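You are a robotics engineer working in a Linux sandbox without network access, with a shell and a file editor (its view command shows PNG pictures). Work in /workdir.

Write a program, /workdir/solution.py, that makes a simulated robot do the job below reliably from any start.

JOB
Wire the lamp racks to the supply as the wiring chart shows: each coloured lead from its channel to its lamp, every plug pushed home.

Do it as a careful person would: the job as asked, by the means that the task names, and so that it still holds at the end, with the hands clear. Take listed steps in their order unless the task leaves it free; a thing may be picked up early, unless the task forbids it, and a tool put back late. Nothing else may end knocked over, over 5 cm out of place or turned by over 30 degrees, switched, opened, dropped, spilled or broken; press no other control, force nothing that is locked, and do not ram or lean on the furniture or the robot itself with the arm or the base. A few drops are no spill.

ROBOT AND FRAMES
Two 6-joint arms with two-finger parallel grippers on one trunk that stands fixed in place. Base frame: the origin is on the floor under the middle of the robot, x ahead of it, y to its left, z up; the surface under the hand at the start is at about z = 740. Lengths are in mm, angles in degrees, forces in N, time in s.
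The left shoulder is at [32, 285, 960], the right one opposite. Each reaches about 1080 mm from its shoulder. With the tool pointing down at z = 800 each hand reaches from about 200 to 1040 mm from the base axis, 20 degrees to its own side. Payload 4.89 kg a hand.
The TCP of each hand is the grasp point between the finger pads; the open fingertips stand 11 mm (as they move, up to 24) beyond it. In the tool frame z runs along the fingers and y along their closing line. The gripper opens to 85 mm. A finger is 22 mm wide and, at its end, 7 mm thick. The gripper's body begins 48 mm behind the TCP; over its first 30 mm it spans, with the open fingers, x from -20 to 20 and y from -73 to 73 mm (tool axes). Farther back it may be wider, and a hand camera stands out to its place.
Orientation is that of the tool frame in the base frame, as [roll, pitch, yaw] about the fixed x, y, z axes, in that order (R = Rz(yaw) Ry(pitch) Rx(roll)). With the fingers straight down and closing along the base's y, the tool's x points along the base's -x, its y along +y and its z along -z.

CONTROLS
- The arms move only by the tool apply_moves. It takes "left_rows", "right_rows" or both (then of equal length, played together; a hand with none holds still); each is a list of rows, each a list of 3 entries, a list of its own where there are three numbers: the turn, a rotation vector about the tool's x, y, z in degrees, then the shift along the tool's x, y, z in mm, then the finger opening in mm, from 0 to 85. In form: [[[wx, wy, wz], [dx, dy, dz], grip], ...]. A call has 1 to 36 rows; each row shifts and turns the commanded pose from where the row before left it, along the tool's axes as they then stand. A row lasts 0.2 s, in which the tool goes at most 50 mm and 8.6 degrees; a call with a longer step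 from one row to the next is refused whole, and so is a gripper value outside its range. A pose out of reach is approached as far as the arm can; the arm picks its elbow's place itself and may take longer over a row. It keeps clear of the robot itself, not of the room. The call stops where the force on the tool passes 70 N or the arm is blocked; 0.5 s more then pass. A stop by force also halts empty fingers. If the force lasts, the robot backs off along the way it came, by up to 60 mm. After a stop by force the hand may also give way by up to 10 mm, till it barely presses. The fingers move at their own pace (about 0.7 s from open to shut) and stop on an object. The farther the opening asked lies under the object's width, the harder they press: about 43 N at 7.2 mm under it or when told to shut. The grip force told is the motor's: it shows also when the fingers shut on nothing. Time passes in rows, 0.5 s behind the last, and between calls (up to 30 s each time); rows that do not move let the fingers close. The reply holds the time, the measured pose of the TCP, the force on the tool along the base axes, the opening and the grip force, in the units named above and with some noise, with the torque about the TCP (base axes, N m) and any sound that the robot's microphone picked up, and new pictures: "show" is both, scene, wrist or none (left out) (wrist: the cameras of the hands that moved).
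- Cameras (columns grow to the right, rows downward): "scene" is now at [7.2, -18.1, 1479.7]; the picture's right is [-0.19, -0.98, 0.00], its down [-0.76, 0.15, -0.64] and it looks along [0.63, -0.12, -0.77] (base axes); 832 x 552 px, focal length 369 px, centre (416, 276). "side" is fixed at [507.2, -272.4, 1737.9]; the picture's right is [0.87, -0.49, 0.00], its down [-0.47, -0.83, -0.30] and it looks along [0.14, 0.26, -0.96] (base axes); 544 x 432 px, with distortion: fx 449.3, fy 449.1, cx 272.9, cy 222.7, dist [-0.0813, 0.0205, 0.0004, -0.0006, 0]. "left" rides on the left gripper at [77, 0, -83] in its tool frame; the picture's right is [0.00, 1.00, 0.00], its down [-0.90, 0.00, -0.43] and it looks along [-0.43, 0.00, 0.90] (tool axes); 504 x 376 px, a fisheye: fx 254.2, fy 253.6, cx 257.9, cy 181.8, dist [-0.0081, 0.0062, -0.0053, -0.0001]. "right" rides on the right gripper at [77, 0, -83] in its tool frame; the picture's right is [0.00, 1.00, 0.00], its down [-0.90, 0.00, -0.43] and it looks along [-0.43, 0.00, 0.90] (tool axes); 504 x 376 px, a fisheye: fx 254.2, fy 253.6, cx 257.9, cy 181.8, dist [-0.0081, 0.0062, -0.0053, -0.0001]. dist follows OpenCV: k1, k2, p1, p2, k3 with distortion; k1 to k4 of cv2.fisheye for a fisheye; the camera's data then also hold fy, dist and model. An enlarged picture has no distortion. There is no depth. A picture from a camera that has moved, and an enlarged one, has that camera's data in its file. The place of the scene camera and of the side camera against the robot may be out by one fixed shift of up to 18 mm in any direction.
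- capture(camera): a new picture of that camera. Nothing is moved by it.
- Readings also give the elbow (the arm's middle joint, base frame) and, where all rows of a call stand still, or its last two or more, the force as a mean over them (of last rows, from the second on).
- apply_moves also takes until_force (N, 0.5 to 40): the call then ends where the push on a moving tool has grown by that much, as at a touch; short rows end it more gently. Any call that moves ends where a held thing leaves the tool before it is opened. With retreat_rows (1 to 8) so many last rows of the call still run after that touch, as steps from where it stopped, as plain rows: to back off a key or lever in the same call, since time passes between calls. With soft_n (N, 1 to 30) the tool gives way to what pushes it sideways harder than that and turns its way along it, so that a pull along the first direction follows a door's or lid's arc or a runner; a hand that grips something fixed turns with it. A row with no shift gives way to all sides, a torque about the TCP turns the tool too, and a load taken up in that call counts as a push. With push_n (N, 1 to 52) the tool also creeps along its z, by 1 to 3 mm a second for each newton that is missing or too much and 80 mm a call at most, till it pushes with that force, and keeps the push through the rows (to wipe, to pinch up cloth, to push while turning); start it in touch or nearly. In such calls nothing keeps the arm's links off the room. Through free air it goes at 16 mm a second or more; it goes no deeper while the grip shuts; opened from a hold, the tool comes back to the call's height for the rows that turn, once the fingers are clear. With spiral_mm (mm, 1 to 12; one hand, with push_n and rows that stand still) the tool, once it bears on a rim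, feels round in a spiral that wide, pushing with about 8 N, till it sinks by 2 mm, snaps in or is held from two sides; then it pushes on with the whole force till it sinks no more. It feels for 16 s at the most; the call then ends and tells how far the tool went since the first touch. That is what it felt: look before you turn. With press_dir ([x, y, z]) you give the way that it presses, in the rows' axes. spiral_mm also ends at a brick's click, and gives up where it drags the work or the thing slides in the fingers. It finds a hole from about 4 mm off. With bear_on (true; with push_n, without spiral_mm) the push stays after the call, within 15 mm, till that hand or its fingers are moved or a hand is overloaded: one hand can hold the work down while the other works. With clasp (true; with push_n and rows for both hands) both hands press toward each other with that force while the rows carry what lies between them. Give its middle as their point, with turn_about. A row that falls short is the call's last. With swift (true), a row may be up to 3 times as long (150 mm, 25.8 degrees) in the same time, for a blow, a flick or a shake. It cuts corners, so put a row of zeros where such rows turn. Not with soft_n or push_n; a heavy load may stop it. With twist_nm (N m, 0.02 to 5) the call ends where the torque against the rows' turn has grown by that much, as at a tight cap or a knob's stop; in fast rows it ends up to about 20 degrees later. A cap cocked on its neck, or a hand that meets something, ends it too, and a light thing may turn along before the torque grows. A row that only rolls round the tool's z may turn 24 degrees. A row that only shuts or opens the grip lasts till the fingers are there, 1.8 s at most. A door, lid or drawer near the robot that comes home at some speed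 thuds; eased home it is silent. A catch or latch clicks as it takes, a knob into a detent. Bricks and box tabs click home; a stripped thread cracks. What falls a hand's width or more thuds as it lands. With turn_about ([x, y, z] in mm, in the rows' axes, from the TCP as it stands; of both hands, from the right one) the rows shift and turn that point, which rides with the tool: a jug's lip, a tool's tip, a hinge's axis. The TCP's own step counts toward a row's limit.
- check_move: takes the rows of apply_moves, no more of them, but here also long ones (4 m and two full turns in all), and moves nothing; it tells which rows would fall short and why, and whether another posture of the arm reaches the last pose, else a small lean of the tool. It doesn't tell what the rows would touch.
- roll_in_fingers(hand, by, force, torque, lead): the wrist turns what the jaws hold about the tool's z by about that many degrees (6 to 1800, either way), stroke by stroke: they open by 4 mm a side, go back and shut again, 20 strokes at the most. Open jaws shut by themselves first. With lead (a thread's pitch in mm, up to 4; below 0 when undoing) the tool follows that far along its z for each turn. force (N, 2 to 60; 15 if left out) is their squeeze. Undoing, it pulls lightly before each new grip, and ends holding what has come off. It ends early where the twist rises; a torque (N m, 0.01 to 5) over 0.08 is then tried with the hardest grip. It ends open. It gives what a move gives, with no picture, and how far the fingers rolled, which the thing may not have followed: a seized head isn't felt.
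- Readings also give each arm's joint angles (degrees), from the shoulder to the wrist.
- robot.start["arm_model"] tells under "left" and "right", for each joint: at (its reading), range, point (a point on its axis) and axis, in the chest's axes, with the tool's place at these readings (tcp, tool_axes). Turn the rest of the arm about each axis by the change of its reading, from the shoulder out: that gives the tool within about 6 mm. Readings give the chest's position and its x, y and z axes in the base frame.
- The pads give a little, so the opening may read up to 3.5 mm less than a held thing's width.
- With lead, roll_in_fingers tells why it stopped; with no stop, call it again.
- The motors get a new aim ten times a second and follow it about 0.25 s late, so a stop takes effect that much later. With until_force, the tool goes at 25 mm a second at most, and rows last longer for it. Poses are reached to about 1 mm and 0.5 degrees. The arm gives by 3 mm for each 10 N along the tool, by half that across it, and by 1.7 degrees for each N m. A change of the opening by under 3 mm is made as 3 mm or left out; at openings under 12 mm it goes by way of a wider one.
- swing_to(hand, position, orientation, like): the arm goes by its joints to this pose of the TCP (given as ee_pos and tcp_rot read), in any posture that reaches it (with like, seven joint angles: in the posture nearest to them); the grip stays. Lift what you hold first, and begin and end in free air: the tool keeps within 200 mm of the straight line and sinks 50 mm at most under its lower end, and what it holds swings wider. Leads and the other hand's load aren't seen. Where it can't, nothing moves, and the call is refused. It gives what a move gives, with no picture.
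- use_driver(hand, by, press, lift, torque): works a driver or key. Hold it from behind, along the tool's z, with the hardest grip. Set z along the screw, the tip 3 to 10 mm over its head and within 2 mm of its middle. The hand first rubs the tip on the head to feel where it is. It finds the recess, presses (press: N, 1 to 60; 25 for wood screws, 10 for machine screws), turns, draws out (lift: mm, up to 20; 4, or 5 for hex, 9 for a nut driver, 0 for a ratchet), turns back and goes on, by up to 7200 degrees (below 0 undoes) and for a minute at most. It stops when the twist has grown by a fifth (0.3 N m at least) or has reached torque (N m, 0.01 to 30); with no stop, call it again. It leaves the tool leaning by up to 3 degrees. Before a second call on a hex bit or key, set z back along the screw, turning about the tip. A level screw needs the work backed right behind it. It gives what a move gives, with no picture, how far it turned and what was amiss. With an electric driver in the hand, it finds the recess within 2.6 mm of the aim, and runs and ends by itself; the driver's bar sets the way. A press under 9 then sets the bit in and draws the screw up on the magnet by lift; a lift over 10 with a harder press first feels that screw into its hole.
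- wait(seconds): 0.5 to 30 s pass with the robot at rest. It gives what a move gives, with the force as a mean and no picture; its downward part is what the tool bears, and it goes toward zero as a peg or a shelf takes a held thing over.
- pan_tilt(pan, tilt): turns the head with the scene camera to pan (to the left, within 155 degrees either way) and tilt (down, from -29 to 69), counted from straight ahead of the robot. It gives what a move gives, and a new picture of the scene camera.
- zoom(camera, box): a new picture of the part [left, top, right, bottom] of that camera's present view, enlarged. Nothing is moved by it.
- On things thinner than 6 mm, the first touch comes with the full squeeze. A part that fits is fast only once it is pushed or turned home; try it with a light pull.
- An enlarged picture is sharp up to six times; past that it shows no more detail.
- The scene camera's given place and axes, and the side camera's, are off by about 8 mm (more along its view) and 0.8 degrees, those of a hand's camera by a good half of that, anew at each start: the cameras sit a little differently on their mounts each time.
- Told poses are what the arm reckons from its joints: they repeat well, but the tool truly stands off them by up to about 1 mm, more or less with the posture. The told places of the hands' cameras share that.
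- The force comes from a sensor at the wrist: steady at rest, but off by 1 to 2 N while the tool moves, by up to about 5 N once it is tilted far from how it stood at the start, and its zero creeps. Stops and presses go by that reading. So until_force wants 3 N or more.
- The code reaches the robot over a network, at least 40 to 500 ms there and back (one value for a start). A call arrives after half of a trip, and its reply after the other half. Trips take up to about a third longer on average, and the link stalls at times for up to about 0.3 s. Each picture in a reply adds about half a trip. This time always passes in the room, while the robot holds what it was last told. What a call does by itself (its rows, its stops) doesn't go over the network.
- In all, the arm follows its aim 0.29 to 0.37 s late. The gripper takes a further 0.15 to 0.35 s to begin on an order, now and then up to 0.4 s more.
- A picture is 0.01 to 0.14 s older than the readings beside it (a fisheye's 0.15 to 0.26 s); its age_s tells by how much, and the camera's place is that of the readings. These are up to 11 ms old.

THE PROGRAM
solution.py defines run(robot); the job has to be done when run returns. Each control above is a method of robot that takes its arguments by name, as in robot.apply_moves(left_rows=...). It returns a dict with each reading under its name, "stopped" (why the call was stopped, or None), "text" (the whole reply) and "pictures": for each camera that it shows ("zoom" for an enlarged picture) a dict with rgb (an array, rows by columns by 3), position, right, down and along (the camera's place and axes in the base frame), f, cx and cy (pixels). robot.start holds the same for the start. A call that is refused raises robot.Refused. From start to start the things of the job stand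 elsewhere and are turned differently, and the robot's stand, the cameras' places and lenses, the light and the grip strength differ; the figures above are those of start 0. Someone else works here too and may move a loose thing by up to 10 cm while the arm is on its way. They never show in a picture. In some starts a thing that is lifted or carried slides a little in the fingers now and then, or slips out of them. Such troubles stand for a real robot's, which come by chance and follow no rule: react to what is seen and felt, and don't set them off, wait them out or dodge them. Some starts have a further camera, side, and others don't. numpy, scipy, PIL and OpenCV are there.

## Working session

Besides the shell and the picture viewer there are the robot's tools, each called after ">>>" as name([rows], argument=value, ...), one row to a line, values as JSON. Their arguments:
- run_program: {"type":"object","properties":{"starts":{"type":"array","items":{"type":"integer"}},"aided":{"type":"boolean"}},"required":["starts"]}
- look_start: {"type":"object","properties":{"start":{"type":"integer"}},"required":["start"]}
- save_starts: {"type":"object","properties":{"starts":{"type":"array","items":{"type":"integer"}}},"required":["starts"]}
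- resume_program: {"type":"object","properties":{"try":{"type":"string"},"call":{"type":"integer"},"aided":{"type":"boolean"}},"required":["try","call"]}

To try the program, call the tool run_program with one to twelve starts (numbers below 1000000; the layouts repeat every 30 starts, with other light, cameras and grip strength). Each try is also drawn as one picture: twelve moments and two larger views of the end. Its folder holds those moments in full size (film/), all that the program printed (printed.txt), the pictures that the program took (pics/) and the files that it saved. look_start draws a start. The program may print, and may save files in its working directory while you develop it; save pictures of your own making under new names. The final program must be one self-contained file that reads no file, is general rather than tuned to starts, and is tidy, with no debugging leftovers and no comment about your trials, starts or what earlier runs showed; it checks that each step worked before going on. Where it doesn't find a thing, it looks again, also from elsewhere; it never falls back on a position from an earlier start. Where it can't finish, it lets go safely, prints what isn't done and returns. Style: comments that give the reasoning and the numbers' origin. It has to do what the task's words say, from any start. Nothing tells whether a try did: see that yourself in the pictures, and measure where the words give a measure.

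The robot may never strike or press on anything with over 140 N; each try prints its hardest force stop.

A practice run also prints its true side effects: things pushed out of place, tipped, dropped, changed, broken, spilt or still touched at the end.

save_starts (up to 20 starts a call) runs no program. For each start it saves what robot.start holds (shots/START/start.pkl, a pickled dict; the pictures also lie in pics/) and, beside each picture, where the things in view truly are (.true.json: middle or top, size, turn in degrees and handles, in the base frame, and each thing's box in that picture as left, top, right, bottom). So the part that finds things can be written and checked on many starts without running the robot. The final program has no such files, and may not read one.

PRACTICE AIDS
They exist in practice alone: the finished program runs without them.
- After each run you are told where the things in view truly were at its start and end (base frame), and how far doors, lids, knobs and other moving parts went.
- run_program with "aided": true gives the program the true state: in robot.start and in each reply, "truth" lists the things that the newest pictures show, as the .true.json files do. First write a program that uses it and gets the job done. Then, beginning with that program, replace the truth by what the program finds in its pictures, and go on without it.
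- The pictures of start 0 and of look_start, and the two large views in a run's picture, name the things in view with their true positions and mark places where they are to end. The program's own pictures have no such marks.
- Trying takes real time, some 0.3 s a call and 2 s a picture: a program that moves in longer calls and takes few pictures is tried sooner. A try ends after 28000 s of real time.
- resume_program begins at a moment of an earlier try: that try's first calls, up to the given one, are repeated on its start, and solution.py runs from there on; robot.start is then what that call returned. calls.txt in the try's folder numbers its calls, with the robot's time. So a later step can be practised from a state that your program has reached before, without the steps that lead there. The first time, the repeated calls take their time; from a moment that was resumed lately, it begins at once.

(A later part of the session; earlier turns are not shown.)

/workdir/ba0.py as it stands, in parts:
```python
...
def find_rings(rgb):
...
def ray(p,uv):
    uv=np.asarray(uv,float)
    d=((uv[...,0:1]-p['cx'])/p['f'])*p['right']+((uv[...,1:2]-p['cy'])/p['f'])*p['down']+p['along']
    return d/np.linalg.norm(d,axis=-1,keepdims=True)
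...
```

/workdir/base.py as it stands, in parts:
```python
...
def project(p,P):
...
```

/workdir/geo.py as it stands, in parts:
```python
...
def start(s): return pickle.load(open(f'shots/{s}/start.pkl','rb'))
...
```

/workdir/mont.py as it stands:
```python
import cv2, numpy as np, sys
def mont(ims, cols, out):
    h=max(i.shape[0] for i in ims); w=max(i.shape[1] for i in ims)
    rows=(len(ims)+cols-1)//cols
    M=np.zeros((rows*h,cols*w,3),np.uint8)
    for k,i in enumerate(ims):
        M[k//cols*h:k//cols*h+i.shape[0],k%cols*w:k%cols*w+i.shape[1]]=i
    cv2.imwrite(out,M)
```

View /workdir/v/a.png

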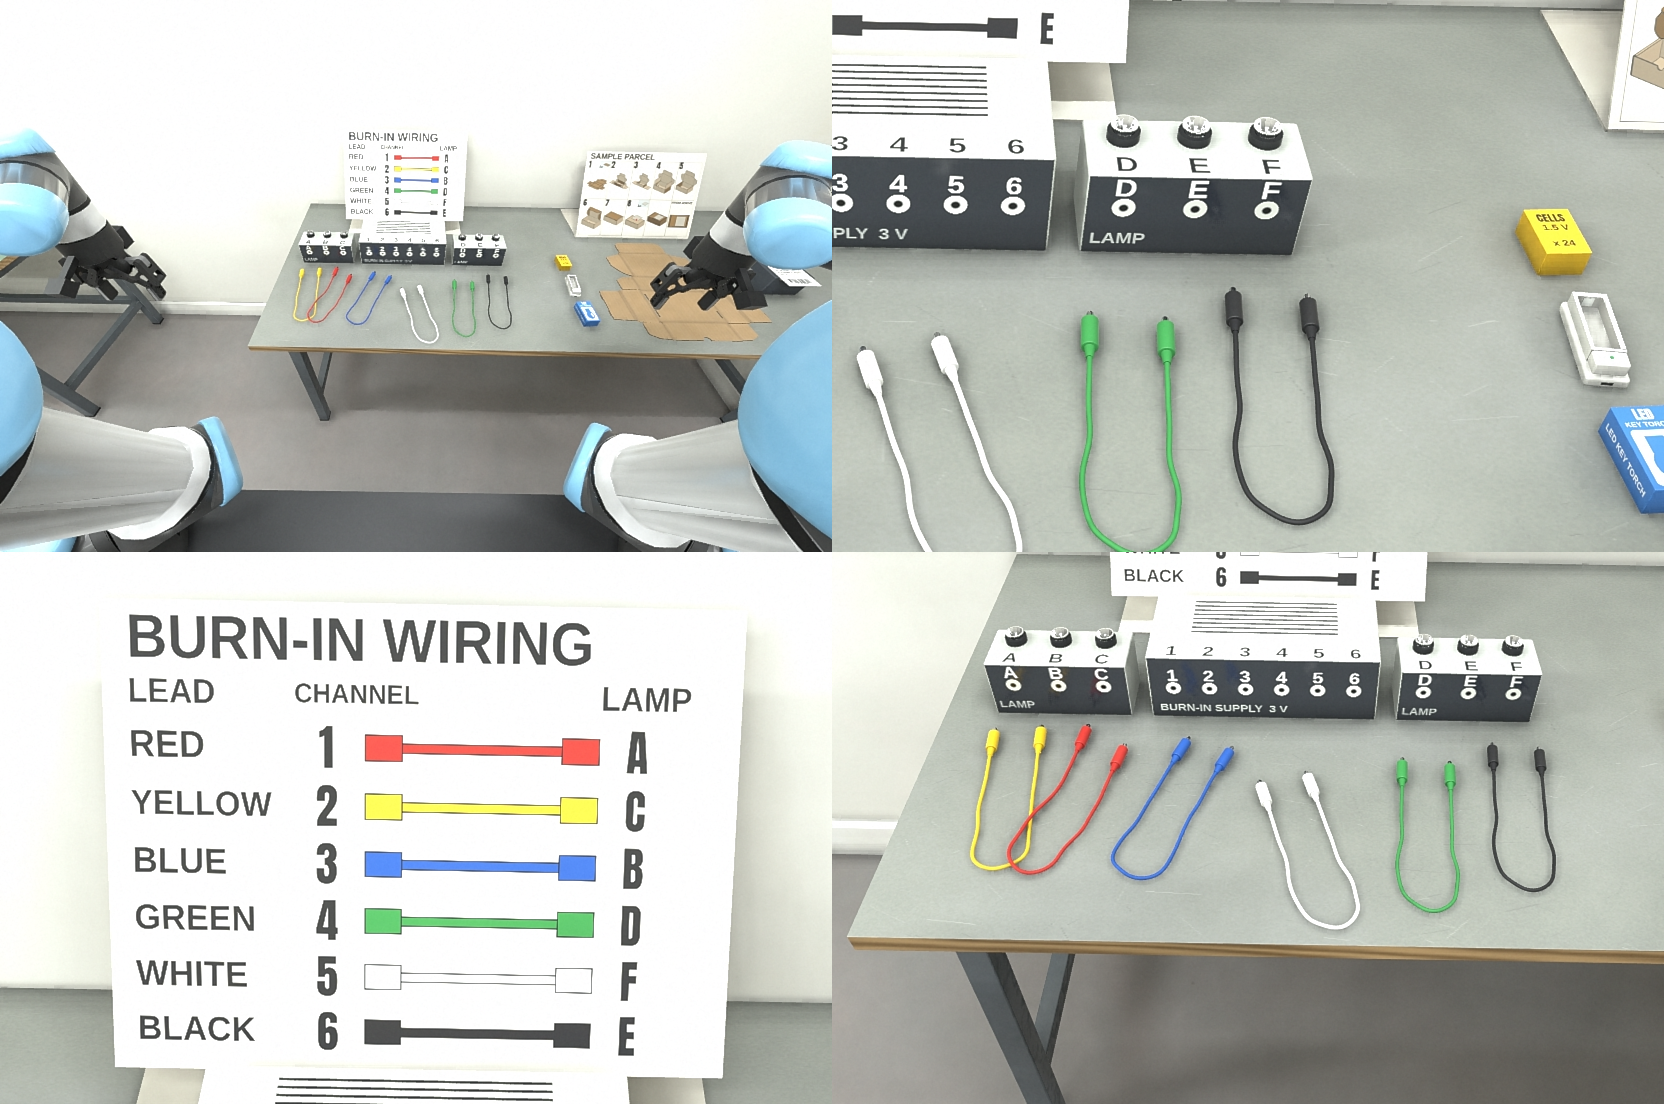

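View /workdir/v/b.png

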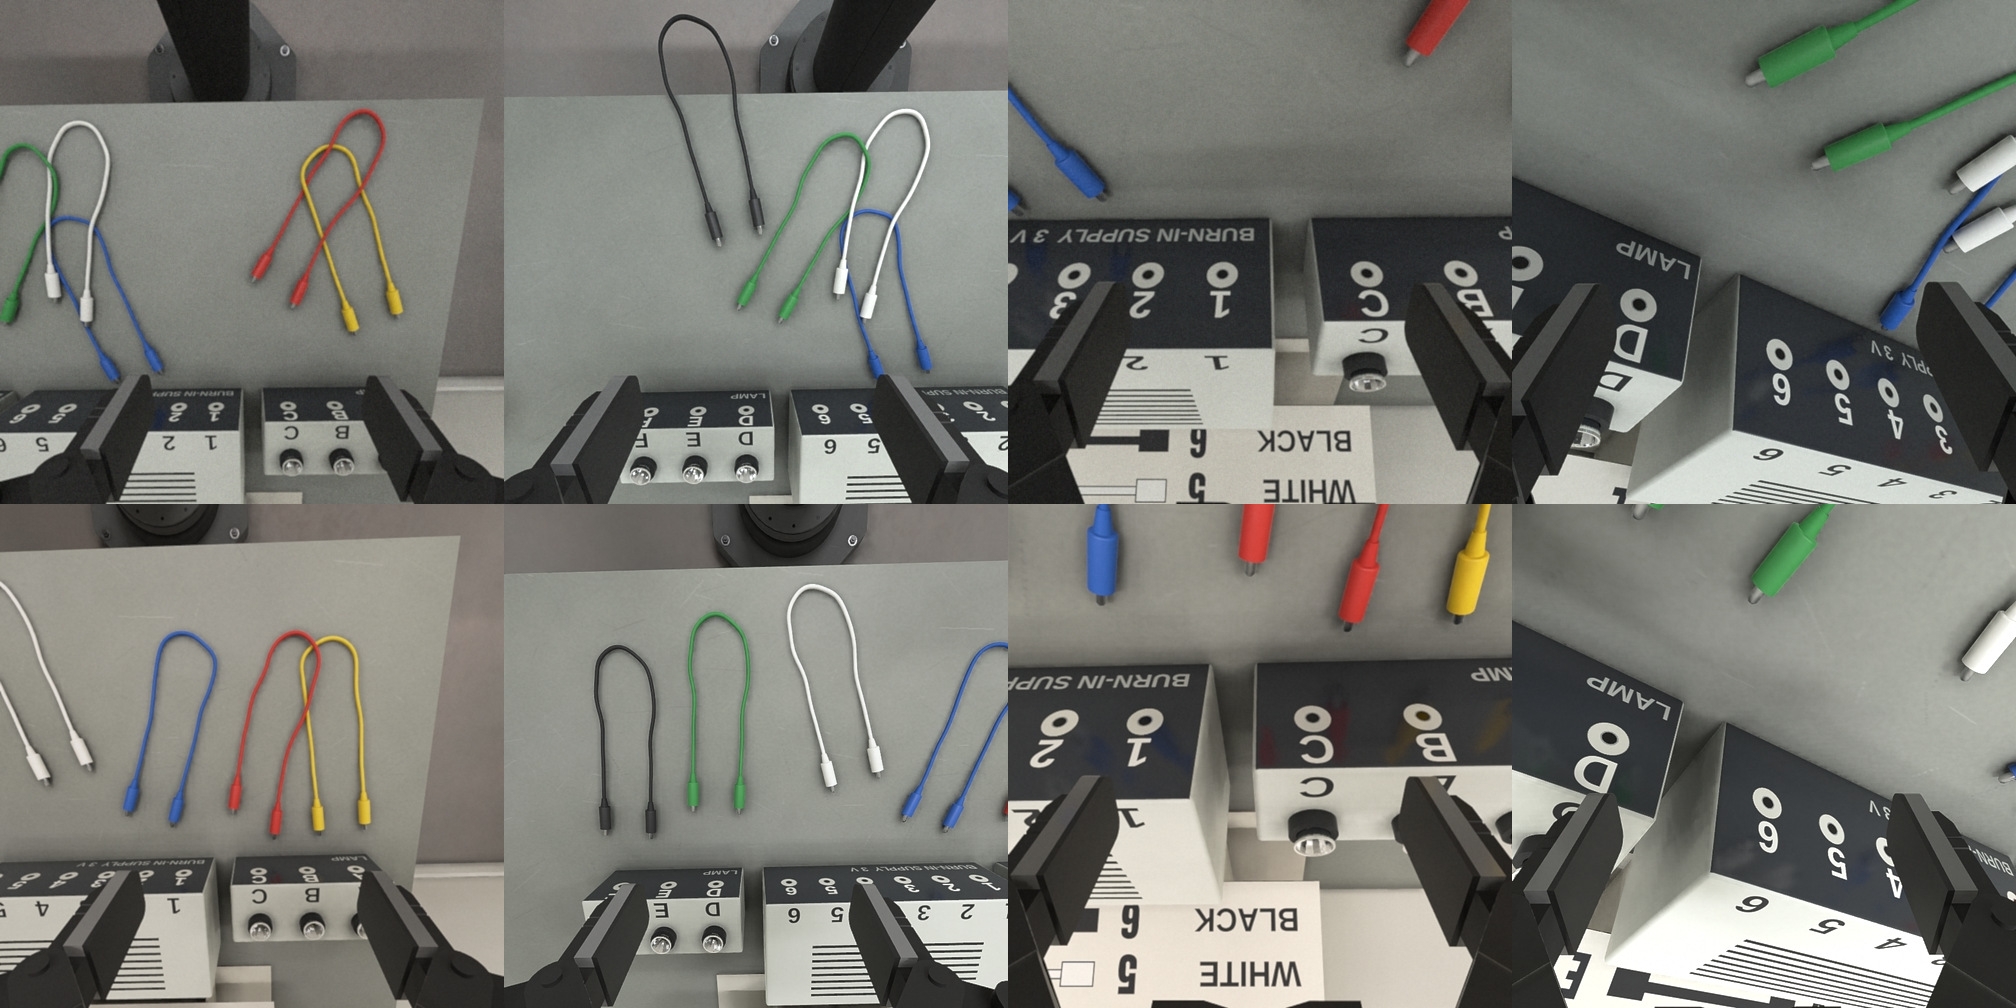

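>>> run_program(starts=[3,7,8,19,20,22,24,29], aided=true)

```text
start 3: the program ran to its end; ended at 36 s after 25 calls; force stops 0; side effects: none; picture: runs/009_start3/film.png
truly, at the start (base frame, mm): red lead middle [548.0, 64.0, 743.0]; red plug middle [650.0, 119.0, 746.0], turned -76.0 degrees; red plug middle [664.0, 65.0, 746.0], turned -76.0 degrees; yellow lead middle [507.0, 184.0, 743.0]; yellow plug middle [604.0, 247.0, 746.0], turned -71.0 degrees; yellow plug middle [622.0, 194.0, 746.0], turned -71.0 degrees; blue lead middle [619.0, 13.0, 743.0]; blue plug middle [739.0, 26.0, 746.0], turned -115.0 degrees; blue plug middle [715.0, -25.0, 746.0], turned -115.0 degrees; green lead middle [619.0, -279.0, 743.0]; green plug middle [727.0, -238.0, 746.0], turned -83.0 degrees; green plug middle [733.0, -294.0, 746.0], turned -83.0 degrees; white lead middle [536.0, -126.0, 743.0]; white plug middle [640.0, -77.0, 746.0], turned -79.0 degrees; white plug middle [651.0, -132.0, 746.0], turned -79.0 degrees; black lead middle [639.0, -484.0, 743.0]
truly, at the end (base frame, mm): red lead middle [548.0, 64.0, 743.0]; red plug middle [650.0, 119.0, 746.0], turned -76.0 degrees; red plug middle [664.0, 65.0, 746.0], turned -76.0 degrees; yellow lead middle [507.0, 184.0, 743.0]; yellow plug middle [604.0, 247.0, 746.0], turned -71.0 degrees; yellow plug middle [622.0, 194.0, 746.0], turned -71.0 degrees; blue lead middle [619.0, 13.0, 743.0]; blue plug middle [739.0, 26.0, 746.0], turned -115.0 degrees; blue plug middle [715.0, -25.0, 746.0], turned -115.0 degrees; green lead middle [619.0, -279.0, 743.0]; green plug middle [727.0, -238.0, 746.0], turned -83.0 degrees; green plug middle [733.0, -294.0, 746.0], turned -83.0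 degrees; white lead middle [536.0, -126.0, 743.0]; white plug middle [640.0, -77.0, 746.0], turned -79.0 degrees; white plug middle [651.0, -132.0, 746.0], turned -79.0 degrees; black lead middle [639.0, -484.0, 743.0]
12 [811.72 -80.   740.  ] 0.5 [[   0.    0.   -0.   -0.   -0.   -0.   -0.   -0.   -0.    0.    0.    0.]
 [ 315.  259.  202.  114.   69.   23.  -22.  -68. -114. -202. -260. -317.]]
 9.8 [699.9, 89.3, 999.3] [179.8, -9.9, -179.2] F [0.3, 0.2, -0.3] T [-0.02, 0.05, -0.01] op 85.1 0.1 None
 24.4 [703.6, -250.2, 999.9] [-179.9, -9.9, -179.6] F [-0.3, -0.5, -0.4] T [0.08, -0.06, 0.0] op 85.1 0.0 None

start 7: the program ran to its end; ended at 40 s after 25 calls; force stops 0; side effects: none; picture: runs/009_start7/film.png
truly, at the start (base frame, mm): red lead middle [675.0, 48.0, 743.0]; red plug middle [788.0, 68.0, 746.0], turned -94.0 degrees; red plug middle [784.0, 12.0, 746.0], turned -94.0 degrees; yellow lead middle [567.0, 117.0, 742.0]; yellow plug middle [675.0, 158.0, 746.0], turned -83.0 degrees; yellow plug middle [682.0, 103.0, 746.0], turned -83.0 degrees; blue lead middle [664.0, -33.0, 743.0]; blue plug middle [778.0, -49.0, 746.0], turned -112.0 degrees; blue plug middle [757.0, -101.0, 746.0], turned -112.0 degrees; green lead middle [628.0, -273.0, 743.0]; green plug middle [743.0, -281.0, 746.0], turned -108.0 degrees; green plug middle [726.0, -334.0, 747.0], turned -108.0 degrees; white lead middle [669.0, -158.0, 743.0]; white plug middle [785.0, -150.0, 746.0], turned -100.0 degrees; white plug middle [775.0, -205.0, 746.0], turned -100.0 degrees; black lead middle [733.0, -375.0, 743.0]
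truly, at the end (base frame, mm): red lead middle [675.0, 48.0, 743.0]; red plug middle [788.0, 68.0, 746.0], turned -94.0 degrees; red plug middle [784.0, 12.0, 746.0], turned -94.0 degrees; yellow lead middle [567.0, 117.0, 742.0]; yellow plug middle [675.0, 158.0, 746.0], turned -83.0 degrees; yellow plug middle [682.0, 103.0, 746.0], turned -83.0 degrees; blue lead middle [664.0, -33.0, 743.0]; blue plug middle [778.0, -49.0, 746.0], turned -112.0 degrees; blue plug middle [757.0, -101.0, 746.0], turned -112.0 degrees; green lead middle [628.0, -273.0, 743.0]; green plug middle [743.0, -281.0, 746.0], turned -108.0 degrees; green plug middle [726.0, -334.0, 747.0], turned -108.0 degrees; white lead middle [669.0, -158.0, 743.0]; white plug middle [785.0, -150.0, 746.0], turned -100.0 degrees; white plug middle [775.0, -205.0, 746.0], turned -100.0 degrees; black lead middle [733.0, -375.0, 743.0]
12 [ 895.49 -119.3   740.  ] -0.7 [[   0.   -0.    0.   -0.    0.    0.   -0.   -0.   -0.    0.    0.    0.]
 [ 310.  254.  198.  111.   67.   22.  -23.  -67. -112. -198. -254. -309.]]
 11.4 [787.1, 51.4, 1000.3] [179.9, -10.0, 179.2] F [-0.4, 0.5, 0.2] T [-0.07, -0.05, -0.01] op 85.0 0.2 None
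 27.6 [783.8, -287.8, 1000.4] [180.0, -10.1, 179.2] F [-0.4, -0.5, -0.1] T [0.05, -0.06, -0.03] op 85.0 0.1 None

start 8: the program ran to its end; ended at 42 s after 25 calls; force stops 0; side effects: none; picture: runs/009_start8/film.png
truly, at the start (base frame, mm): red lead middle [602.0, 70.0, 743.0]; red plug middle [712.0, 107.0, 746.0], turned -86.0 degrees; red plug middle [716.0, 51.0, 746.0], turned -86.0 degrees; yellow lead middle [718.0, 155.0, 743.0]; yellow plug middle [808.0, 226.0, 746.0], turned -63.0 degrees; yellow plug middle [834.0, 176.0, 746.0], turned -63.0 degrees; blue lead middle [717.0, -17.0, 743.0]; blue plug middle [815.0, 44.0, 746.0], turned -72.0 degrees; blue plug middle [832.0, -9.0, 746.0], turned -72.0 degrees; green lead middle [619.0, -157.0, 744.0]; green plug middle [734.0, -148.0, 746.0], turned -99.0 degrees; green plug middle [724.0, -203.0, 746.0], turned -100.0 degrees; white lead middle [692.0, -148.0, 743.0]; white plug middle [805.0, -124.0, 746.0], turned -92.0 degrees; white plug middle [803.0, -180.0, 746.0], turned -92.0 degrees; black lead middle [677.0, -277.0, 743.0]
truly, at the end (base frame, mm): red lead middle [602.0, 70.0, 743.0]; red plug middle [712.0, 107.0, 746.0], turned -86.0 degrees; red plug middle [716.0, 51.0, 746.0], turned -86.0 degrees; yellow lead middle [718.0, 155.0, 743.0]; yellow plug middle [808.0, 226.0, 746.0], turned -63.0 degrees; yellow plug middle [834.0, 176.0, 746.0], turned -63.0 degrees; blue lead middle [717.0, -17.0, 743.0]; blue plug middle [815.0, 44.0, 746.0], turned -72.0 degrees; blue plug middle [832.0, -9.0, 746.0], turned -72.0 degrees; green lead middle [619.0, -157.0, 744.0]; green plug middle [734.0, -148.0, 746.0], turned -99.0 degrees; green plug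 middle [724.0, -203.0, 746.0], turned -100.0 degrees; white lead middle [692.0, -148.0, 743.0]; white plug middle [805.0, -124.0, 746.0], turned -92.0 degrees; white plug middle [803.0, -180.0, 746.0], turned -92.0 degrees; black lead middle [677.0, -277.0, 743.0]
12 [881.48 -23.02 740.  ] -0.4 [[  -0.    0.    0.   -0.   -0.   -0.   -0.    0.   -0.    0.    0.    0.]
 [ 306.  251.  196.  110.   66.   22.  -22.  -66. -110. -196. -251. -306.]]
 11.5 [772.6, 147.6, 1000.5] [-179.8, -10.0, 179.6] F [-0.3, 1.0, 0.3] T [-0.15, -0.04, 0.03] op 85.2 0.1 None
 28.2 [770.0, -192.2, 999.4] [-180.0, -9.9, 179.6] F [-0.1, 0.6, -0.4] T [-0.07, -0.01, 0.03] op 85.2 0.1 None

start 19: the program ran to its end; ended at 45 s after 25 calls; force stops 0; side effects: none; picture: runs/009_start19/film.png
truly, at the start (base frame, mm): red lead middle [635.0, 124.0, 744.0]; red plug middle [748.0, 154.0, 746.0], turned -86.0 degrees; red plug middle [745.0, 99.0, 746.0], turned -88.0 degrees; yellow lead middle [543.0, 120.0, 739.0]; yellow plug middle [651.0, 169.0, 746.0], turned -77.0 degrees; yellow plug middle [656.0, 110.0, 747.0], turned -82.0 degrees; blue lead middle [706.0, 103.0, 743.0]; blue plug middle [818.0, 128.0, 746.0], turned -91.0 degrees; blue plug middle [817.0, 72.0, 746.0], turned -91.0 degrees; green lead middle [662.0, -180.0, 743.0]; green plug middle [776.0, -193.0, 746.0], turned -111.0 degrees; green plug middle [757.0, -246.0, 746.0], turned -111.0 degrees; white lead middle [730.0, -59.0, 743.0]; white plug middle [845.0, -63.0, 746.0], turned -107.0 degrees; white plug middle [829.0, -117.0, 746.0], turned -107.0 degrees; black lead middle [719.0, -340.0, 743.0]
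truly, at the end (base frame, mm): red lead middle [635.0, 124.0, 744.0]; red plug middle [748.0, 154.0, 746.0], turned -86.0 degrees; red plug middle [745.0, 99.0, 746.0], turned -88.0 degrees; yellow lead middle [543.0, 120.0, 739.0]; yellow plug middle [651.0, 169.0, 746.0], turned -77.0 degrees; yellow plug middle [656.0, 110.0, 747.0], turned -82.0 degrees; blue lead middle [706.0, 103.0, 743.0]; blue plug middle [818.0, 128.0, 746.0], turned -91.0 degrees; blue plug middle [817.0, 72.0, 746.0], turned -91.0 degrees; green lead middle [662.0, -180.0, 743.0]; green plug middle [776.0, -193.0, 746.0], turned -111.0 degrees; green plug middle [757.0, -246.0, 746.0], turned -111.0 degrees; white lead middle [730.0, -59.0, 743.0]; white plug middle [845.0, -63.0, 746.0], turned -107.0 degrees; white plug middle [829.0, -117.0, 746.0], turned -107.0 degrees; black lead middle [719.0, -340.0, 743.0]
12 [873.79 -41.04 740.  ] -1.1 [[   0.    0.    0.   -0.   -0.    0.   -0.   -0.   -0.    0.    0.    0.]
 [ 304.  249.  194.  109.   65.   21.  -23.  -66. -110. -194. -248. -302.]]
 12.8 [767.0, 132.1, 999.7] [-179.9, -9.9, 178.9] F [0.8, 0.3, 0.2] T [-0.03, 0.12, -0.02] op 85.0 0.2 None
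 31.0 [760.2, -208.4, 1000.0] [179.8, -10.0, 179.0] F [0.4, -0.1, 0.3] T [-0.01, 0.01, 0.0] op 85.0 0.0 None

start 20: the program ran to its end; ended at 36 s after 25 calls; force stops 0; side effects: none; picture: runs/009_start20/film.png
truly, at the start (base frame, mm): red lead middle [474.0, 102.0, 742.0]; red plug middle [585.0, 131.0, 746.0], turned -89.0 degrees; red plug middle [586.0, 75.0, 746.0], turned -89.0 degrees; yellow lead middle [581.0, 299.0, 743.0]; yellow plug middle [684.0, 352.0, 746.0], turned -77.0 degrees; yellow plug middle [697.0, 298.0, 746.0], turned -77.0 degrees; blue lead middle [553.0, 43.0, 744.0]; blue plug middle [650.0, 101.0, 746.0], turned -72.0 degrees; blue plug middle [667.0, 48.0, 746.0], turned -72.0 degrees; green lead middle [577.0, -89.0, 744.0]; green plug middle [690.0, -113.0, 746.0], turned -117.0 degrees; green plug middle [665.0, -163.0, 746.0], turned -116.0 degrees; white lead middle [563.0, -85.0, 745.0]; white plug middle [650.0, -9.0, 747.0], turned -64.0 degrees; white plug middle [677.0, -60.0, 747.0], turned -66.0 degrees; black lead middle [617.0, -249.0, 743.0]
truly, at the end (base frame, mm): red lead middle [474.0, 102.0, 742.0]; red plug middle [585.0, 131.0, 746.0], turned -89.0 degrees; red plug middle [586.0, 75.0, 746.0], turned -89.0 degrees; yellow lead middle [581.0, 299.0, 743.0]; yellow plug middle [684.0, 352.0, 746.0], turned -77.0 degrees; yellow plug middle [697.0, 298.0, 746.0], turned -77.0 degrees; blue lead middle [553.0, 43.0, 744.0]; blue plug middle [650.0, 101.0, 746.0], turned -72.0 degrees; blue plug middle [667.0, 48.0, 746.0], turned -72.0 degrees; green lead middle [577.0, -89.0, 744.0]; green plug middle [690.0, -113.0, 746.0], turned -117.0 degrees; green plug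 middle [665.0, -163.0, 746.0], turned -116.0 degrees; white lead middle [563.0, -85.0, 745.0]; white plug middle [650.0, -9.0, 747.0], turned -64.0 degrees; white plug middle [677.0, -60.0, 747.0], turned -66.0 degrees; black lead middle [617.0, -249.0, 743.0]
12 [799.93  16.73 740.  ] -0.4 [[   0.    0.    0.   -0.   -0.    0.   -0.   -0.    0.    0.    0.    0.]
 [ 308.  252.  197.  111.   67.   22.  -22.  -66. -111. -197. -253. -308.]]
 9.7 [690.7, 187.5, 999.1] [-179.9, -9.9, 179.5] F [0.0, -0.4, 0.5] T [0.03, -0.02, 0.01] op 85.3 0.0 None
 24.2 [688.0, -152.7, 999.4] [179.9, -10.1, 179.7] F [-0.2, -0.1, 0.2] T [0.03, -0.05, -0.03] op 85.3 0.1 None

start 22: the program ran to its end; ended at 39 s after 25 calls; force stops 0; side effects: none; picture: runs/009_start22/film.png
truly, at the start (base frame, mm): red lead middle [629.0, 62.0, 745.0]; red plug middle [675.0, 164.0, 746.0], turned 163.0 degrees; red plug middle [714.0, 125.0, 747.0], turned 118.0 degrees; yellow lead middle [668.0, 268.0, 743.0]; yellow plug middle [768.0, 327.0, 746.0], turned -73.0 degrees; yellow plug middle [784.0, 273.0, 746.0], turned -73.0 degrees; blue lead middle [595.0, 17.0, 744.0]; blue plug middle [702.0, 56.0, 746.0], turned -83.0 degrees; blue plug middle [711.0, -1.0, 746.0], turned -85.0 degrees; green lead middle [680.0, -152.0, 744.0]; green plug middle [792.0, -181.0, 746.0], turned -115.0 degrees; green plug middle [766.0, -228.0, 746.0], turned -117.0 degrees; white lead middle [675.0, -112.0, 744.0]; white plug middle [771.0, -48.0, 746.0], turned -70.0 degrees; white plug middle [789.0, -101.0, 747.0], turned -72.0 degrees; black lead middle [542.0, -231.0, 743.0]
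truly, at the end (base frame, mm): red lead middle [629.0, 62.0, 745.0]; red plug middle [675.0, 164.0, 746.0], turned 163.0 degrees; red plug middle [714.0, 125.0, 747.0], turned 118.0 degrees; yellow lead middle [668.0, 268.0, 743.0]; yellow plug middle [768.0, 327.0, 746.0], turned -73.0 degrees; yellow plug middle [784.0, 273.0, 746.0], turned -73.0 degrees; blue lead middle [595.0, 17.0, 744.0]; blue plug middle [702.0, 56.0, 746.0], turned -83.0 degrees; blue plug middle [711.0, -1.0, 746.0], turned -85.0 degrees; green lead middle [680.0, -152.0, 744.0]; green plug middle [792.0, -181.0, 746.0], turned -115.0 degrees; green plug middle [766.0, -228.0, 746.0], turned -117.0 degrees; white lead middle [675.0, -112.0, 744.0]; white plug middle [771.0, -48.0, 746.0], turned -70.0 degrees; white plug middle [789.0, -101.0, 747.0], turned -72.0 degrees; black lead middle [542.0, -231.0, 743.0]
12 [841.52 -22.59 740.  ] -0.3 [[   0.    0.   -0.    0.    0.   -0.   -0.   -0.   -0.    0.    0.    0.]
 [ 313.  256.  200.  113.   67.   22.  -23.  -68. -113. -200. -256. -312.]]
 10.5 [732.3, 148.4, 999.4] [-179.7, -9.9, 179.9] F [-0.2, 0.1, 0.3] T [-0.02, -0.01, 0.0] op 85.1 0.1 None
 26.2 [730.3, -191.3, 1000.1] [-179.8, -9.9, 180.0] F [0.0, 0.0, 0.0] T [0.0, 0.02, -0.02] op 85.1 0.0 None

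start 24: the program ran to its end; ended at 36 s after 25 calls; force stops 0; side effects: none; picture: runs/009_start24/film.png
truly, at the start (base frame, mm): red lead middle [649.0, 181.0, 743.0]; red plug middle [764.0, 190.0, 746.0], turned -100.0 degrees; red plug middle [755.0, 135.0, 746.0], turned -100.0 degrees; yellow lead middle [643.0, 314.0, 743.0]; yellow plug middle [759.0, 307.0, 746.0], turned -108.0 degrees; yellow plug middle [742.0, 253.0, 746.0], turned -108.0 degrees; blue lead middle [644.0, 50.0, 743.0]; blue plug middle [757.0, 74.0, 746.0], turned -92.0 degrees; blue plug middle [754.0, 18.0, 746.0], turned -92.0 degrees; green lead middle [641.0, -219.0, 745.0]; green plug middle [751.0, -187.0, 746.0], turned -89.0 degrees; green plug middle [752.0, -243.0, 746.0], turned -89.0 degrees; white lead middle [592.0, -88.0, 743.0]; white plug middle [702.0, -51.0, 746.0], turned -86.0 degrees; white plug middle [706.0, -107.0, 746.0], turned -86.0 degrees; black lead middle [529.0, -252.0, 742.0]
truly, at the end (base frame, mm): red lead middle [649.0, 181.0, 743.0]; red plug middle [764.0, 190.0, 746.0], turned -100.0 degrees; red plug middle [755.0, 135.0, 746.0], turned -100.0 degrees; yellow lead middle [643.0, 314.0, 743.0]; yellow plug middle [759.0, 307.0, 746.0], turned -108.0 degrees; yellow plug middle [742.0, 253.0, 746.0], turned -108.0 degrees; blue lead middle [644.0, 50.0, 743.0]; blue plug middle [757.0, 74.0, 746.0], turned -92.0 degrees; blue plug middle [754.0, 18.0, 746.0], turned -92.0 degrees; green lead middle [641.0, -219.0, 745.0]; green plug middle [751.0, -187.0, 746.0], turned -89.0 degrees; green plug middle [752.0, -243.0, 746.0], turned -89.0 degrees; white lead middle [592.0, -88.0, 743.0]; white plug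 middle [702.0, -51.0, 746.0], turned -86.0 degrees; white plug middle [706.0, -107.0, 746.0], turned -86.0 degrees; black lead middle [529.0, -252.0, 742.0]
12 [847.52 -15.61 740.  ] 0.3 [[   0.    0.    0.    0.   -0.   -0.    0.   -0.   -0.    0.    0.    0.]
 [ 309.  254.  198.  112.   67.   23.  -22.  -67. -112. -198. -254. -310.]]
 9.7 [736.1, 154.1, 999.7] [179.9, -10.0, -179.6] F [-0.7, 0.2, -0.3] T [-0.04, -0.12, 0.01] op 85.2 0.1 None
 24.3 [738.9, -185.8, 1000.1] [179.9, -10.1, -179.7] F [-0.5, -0.7, -0.4] T [0.11, -0.08, -0.02] op 85.2 0.1 None

start 29: the program ran to its end; ended at 36 s after 25 calls; force stops 0; side effects: none; picture: runs/009_start29/film.png
truly, at the start (base frame, mm): red lead middle [649.0, 39.0, 743.0]; red plug middle [732.0, 120.0, 746.0], turned -60.0 degrees; red plug middle [759.0, 71.0, 747.0], turned -63.0 degrees; yellow lead middle [619.0, 236.0, 743.0]; yellow plug middle [734.0, 242.0, 746.0], turned -101.0 degrees; yellow plug middle [724.0, 187.0, 746.0], turned -101.0 degrees; blue lead middle [717.0, 27.0, 744.0]; blue plug middle [830.0, -3.0, 746.0], turned -119.0 degrees; blue plug middle [801.0, -51.0, 746.0], turned -118.0 degrees; green lead middle [639.0, -300.0, 743.0]; green plug middle [728.0, -227.0, 747.0], turned -65.0 degrees; green plug middle [752.0, -278.0, 746.0], turned -65.0 degrees; white lead middle [741.0, -227.0, 743.0]; white plug middle [832.0, -156.0, 746.0], turned -66.0 degrees; white plug middle [854.0, -207.0, 746.0], turned -66.0 degrees; black lead middle [590.0, -332.0, 744.0]
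truly, at the end (base frame, mm): red lead middle [649.0, 39.0, 743.0]; red plug middle [732.0, 120.0, 746.0], turned -60.0 degrees; red plug middle [759.0, 71.0, 747.0], turned -63.0 degrees; yellow lead middle [619.0, 236.0, 743.0]; yellow plug middle [734.0, 242.0, 746.0], turned -101.0 degrees; yellow plug middle [724.0, 187.0, 746.0], turned -101.0 degrees; blue lead middle [717.0, 27.0, 744.0]; blue plug middle [830.0, -3.0, 746.0], turned -119.0 degrees; blue plug middle [801.0, -51.0, 746.0], turned -118.0 degrees; green lead middle [639.0, -300.0, 743.0]; green plug middle [728.0, -227.0, 747.0], turned -65.0 degrees; green plug middle [752.0, -278.0, 746.0], turned -65.0 degrees; white lead middle [741.0, -227.0, 743.0]; white plug middle [832.0, -156.0, 746.0], turned -66.0 degrees; white plug middle [854.0, -207.0, 746.0], turned -66.0 degrees; black lead middle [590.0, -332.0, 744.0]
12 [913.09 -80.63 740.  ] 0.0 [[   0.    0.    0.   -0.   -0.   -0.   -0.   -0.   -0.    0.    0.    0.]
 [ 315.  258.  202.  113.   68.   23.  -23.  -68. -114. -201. -258. -315.]]
 9.6 [802.8, 89.7, 999.5] [180.0, -9.8, 180.0] F [-0.1, -0.6, 0.0] T [0.1, 0.0, 0.0] op 85.3 0.1 None
 24.5 [803.0, -250.5, 1000.4] [-179.9, -10.0, 179.9] F [-0.8, -0.3, -0.6] T [0.08, -0.1, 0.0] op 85.3 0.0 None
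```

```bash
cd /workdir; python3 -c "
from mont import *; import pickle,glob
ims=[]
for f in sorted(glob.glob('runs/009_start*/D.pkl')):
    D=pickle.load(open(f,'rb'))
    for k in ('leftover','rightover'):
        i=D[k]['rgb'][:400,:,::-1].copy(); cv2.putText(i,f[9:-6],(10,30),0,1,(0,255,255),2); ims.append(i)
mont(ims,4,'v/b.png')
"
```

```text
(no output)
```

View /workdir/v/b.png

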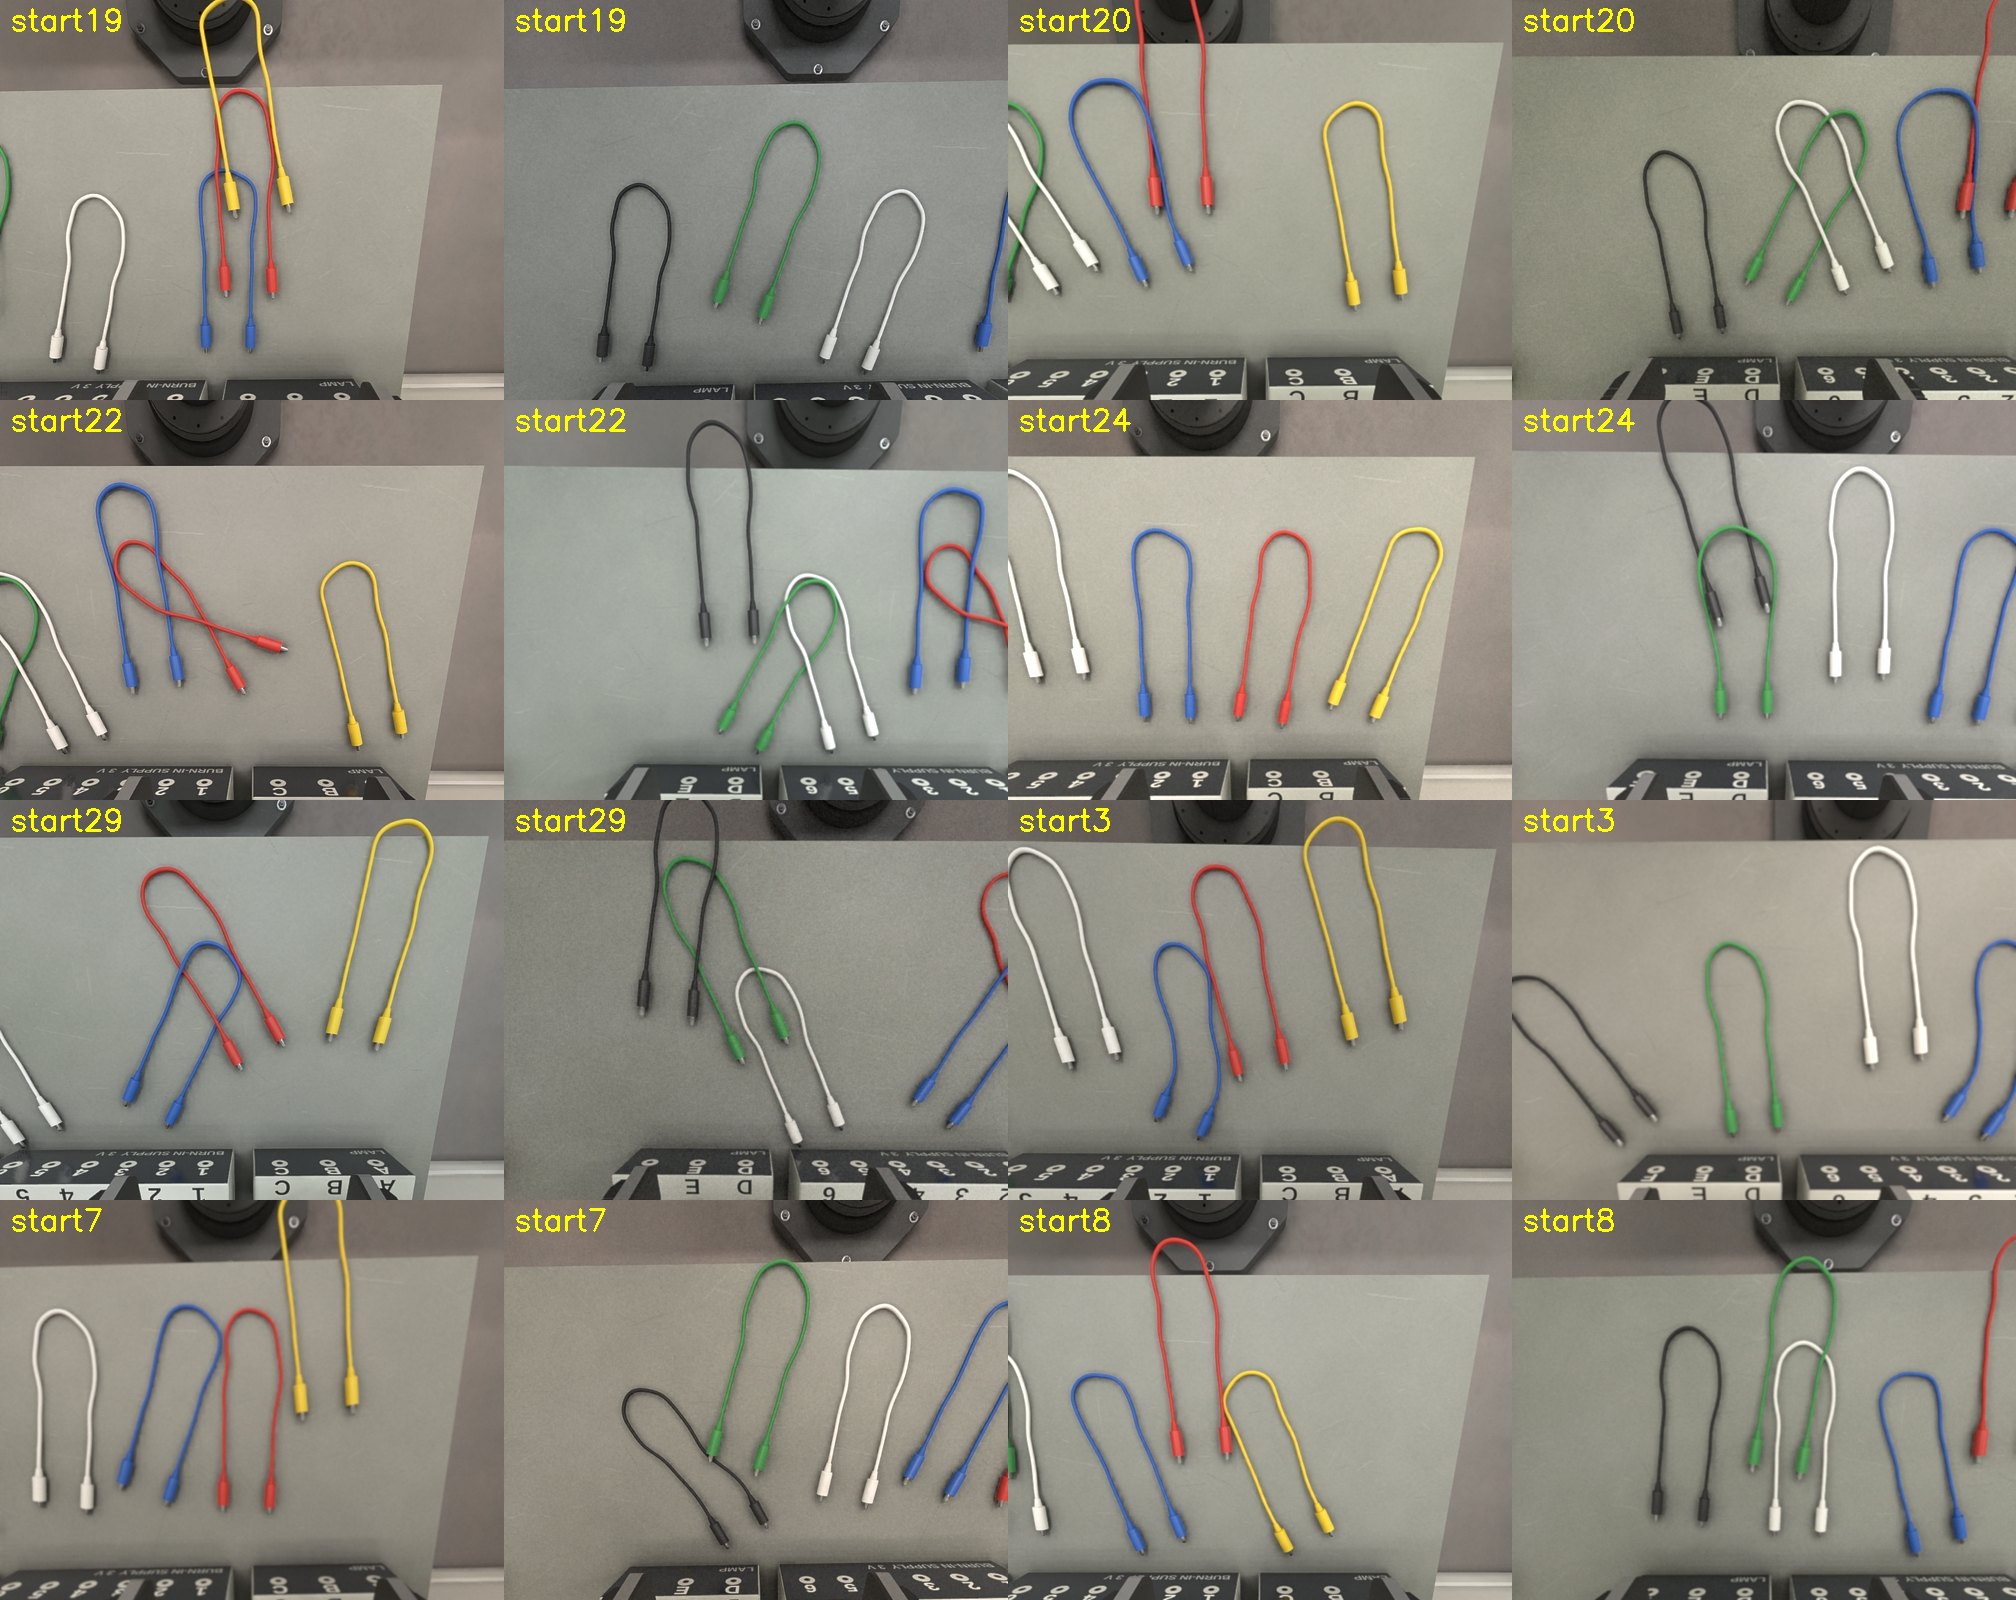

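```bash
cd /workdir
cat > t2.py <<'E'
from ba0 import *
import glob
YS=np.array([305,250,195,110,66,22,-22,-66,-110,-195,-250,-305.])
for f in sorted(glob.glob('runs/00[89]_start*/D.pkl')):
  D=pickle.load(open(f,'rb')); s=int(f.split('start')[1].split('/')[0]); S0=pickle.load(open(f'shots/{s}/start.pkl','rb'))
  for h in('left','right'):
    out=[]
    def tool(l): return np.array(l[h+'_ee_pos']),Rot.from_euler('xyz',l[h+'_tcp_rot'],degrees=True).as_matrix()
    p0,R0=tool(S0); q=S0['pictures'][h]; mo=R0.T@(q['position']-p0); mR=R0.T@np.array([q['right'],q['down'],q['along']]).T
    obs=[]
    for k in('0','1','2','over'):
        p=D[h+k]
        for r in find_rings(p['rgb']):
            d=ray(p,r[:2]); P=p['position']+d*(787-p['position'][2])/d[2]; j=np.argmin(abs(P[1]-D['c'][1]-YS))
            if abs(P[0]-D['c'][0])<45: obs.append((p,D[h+k+'_r'],j,r))
    for mode in(0,1):
        def cam(p,l,x):
            o,C=p['position'],np.array([p['right'],p['down'],p['along']]).T
            if mode: t,R=tool(l); o=t+R@mo; C=R@mR
            C2=C@Rot.from_rotvec(x[3:6],degrees=True).as_matrix()
            return dict(p,position=o+C@x[:3],right=C2[:,0],down=C2[:,1],along=C2[:,2])
        def res(x):
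            a=np.radians(x[9]); P=x[6:9]+YS[:,None]*[-np.sin(a),np.cos(a),0]
            return np.concatenate([project(cam(p,l,x),P[j])-q[:2] for p,l,j,q in obs]+[x[:3]/4*.5,x[3:6]/.4*.5])
        r=least_squares(res,np.r_[np.zeros(6),D['c'][:2],787,0],loss='soft_l1')
        out.append(f"{np.std(r.fun[:2*len(obs)]):.2f} {r.x[6:].round(1)}")
    print(s,h,len(obs),*out,r.x[:6].round(1),mo.round(1))
E
python3 t2.py
```

```text
15 left 14 0.08 [630.8 -69.3 787.3  -0.1] 0.09 [630.4 -69.9 789.2  -0.1] [-2.7  0.9 -1.3  0.3 -0.2 -0.1] [ 76.9   1.1 -82.2]
15 right 11 5.76 [644.7 -74.3 782.1  -3.3] 5.73 [644.1 -73.9 785.6  -2.9] [-22.1  -3.8   5.9  -1.1   5.3   1. ] [ 77.   -0.7 -82.2]
4 left 11 0.16 [832.8  30.  787.4   0.5] 0.08 [830.7  29.5 787.4  -0.1] [ 0.4  1.9  2.9 -0.4 -0.1 -0.1] [ 76.   -0.  -82.1]
4 right 13 23.32 [837.8  32.9 799.5  -2.7] 23.17 [838.7  32.5 800.5  -2.7] [  7.   12.8 -11.7   1.   -0.5   1.8] [ 77.8   0.3 -82. ]
19 left 16 18.20 [880.4 -32.5 787.4  -5.3] 18.16 [879.7 -32.4 789.3  -5.2] [  0.2  -3.2 -31.9  -0.3   1.8   3.1] [ 75.9   0.6 -82. ]
19 right 16 22.45 [904.1 -26.1 782.1  -5.6] 22.48 [905.3 -25.6 782.9  -5.9] [ -0.9  -7.9 -10.6  -1.1   1.9   3.2] [ 78.    0.  -82.1]
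20 left 13 0.16 [779.9  30.6 785.1  -0.1] 0.08 [780.   30.  789.8  -0.3] [-1.3 11.2  6.1  0.1  0.1  0.1] [ 80.6   0.5 -80.6]
20 right 11 0.10 [780.4  28.9 784.9  -0. ] 0.11 [780.4  29.8 785.3   0. ] [ 0.6  3.8 -4.1 -0.1  0.1 -0.3] [ 76.8  -0.8 -82.4]
22 left 13 0.12 [830.3 -19.1 786.7   0.1] 0.05 [830.7 -20.1 788.4   0. ] [-3.3 -0.  -1.4  0.1  0.1 -0.1] [ 77.    0.5 -82. ]
22 right 12 0.12 [831.6 -21.1 786.7  -0.3] 0.16 [831.1 -20.3 782.2  -0.1] [-0.6 -2.6 -0.7 -0.1  0.1 -0.3] [ 76.9  -0.8 -82.4]
24 left 12 0.14 [830.6 -19.9 786.3   0.1] 0.09 [830.2 -20.2 787.    0.1] [ 3.   0.8 -3.  -0.5  0.1  0.5] [ 76.2   0.8 -82. ]
24 right 12 0.15 [830.6 -19.9 789.2  -0.3] 0.12 [831.2 -20.  790.   -0.2] [-2.3  1.9 -0.6 -0.5 -0.3 -0.1] [ 77.8  -0.4 -81.8]
29 left 11 0.14 [880.2 -70.2 788.2   0.1] 0.12 [880.4 -69.7 789.2   0. ] [ 4.  -0.1 -3.5 -0.4  0.   0.3] [ 77.5  -0.2 -82.1]
29 right 12 0.08 [881.  -69.8 787.8   0.1] 0.10 [881.  -69.8 787.7  -0.2] [-2.4  1.3 -3.2  0.  -0.1 -0.2] [ 76.4   0.3 -82.4]
3 left 10 0.11 [781.  -71.5 791.7   0.2] 0.07 [781.1 -70.7 790.1   0.2] [ 2.5  0.6 -2.2  0.1  0.2  0.1] [ 76.6  -0.9 -82.2]
3 right 11 10.72 [779.6 -69.6 787.6   0.6] 10.70 [779.4 -70.6 791.4   0.5] [-5.9 -3.7 -0.3 -0.5  0.8  0.2] [ 76.8   0.6 -82.2]
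7 left 11 0.10 [ 882.1 -120.2  791.6    0.4] 0.11 [ 880.8 -120.8  793.6    0.2] [-5.1  2.6 -1.6  0.5 -0.1  0.2] [ 75.9   0.2 -82.2]
7 right 12 0.17 [ 879.9 -120.5  788.2    0.1] 0.26 [ 880.3 -120.7  790.1    0.4] [-3.6  1.4 -1.4 -0.3  0.6 -0.1] [ 77.5   0.3 -82.3]
8 left 15 0.14 [881.1 -19.8 787.3  -0.1] 0.18 [879.5 -20.2 788.1  -0.3] [-1.1 -1.   0.9 -0.   0.1 -0.1] [ 75.9   0.2 -82.5]
8 right 12 0.08 [879.2 -19.9 789.7   0.2] 0.12 [879.6 -20.  786.9   0.4] [ 2.1 -0.1  5.  -0.  -0.3 -0.4] [ 77.6   0.  -82.2]
```

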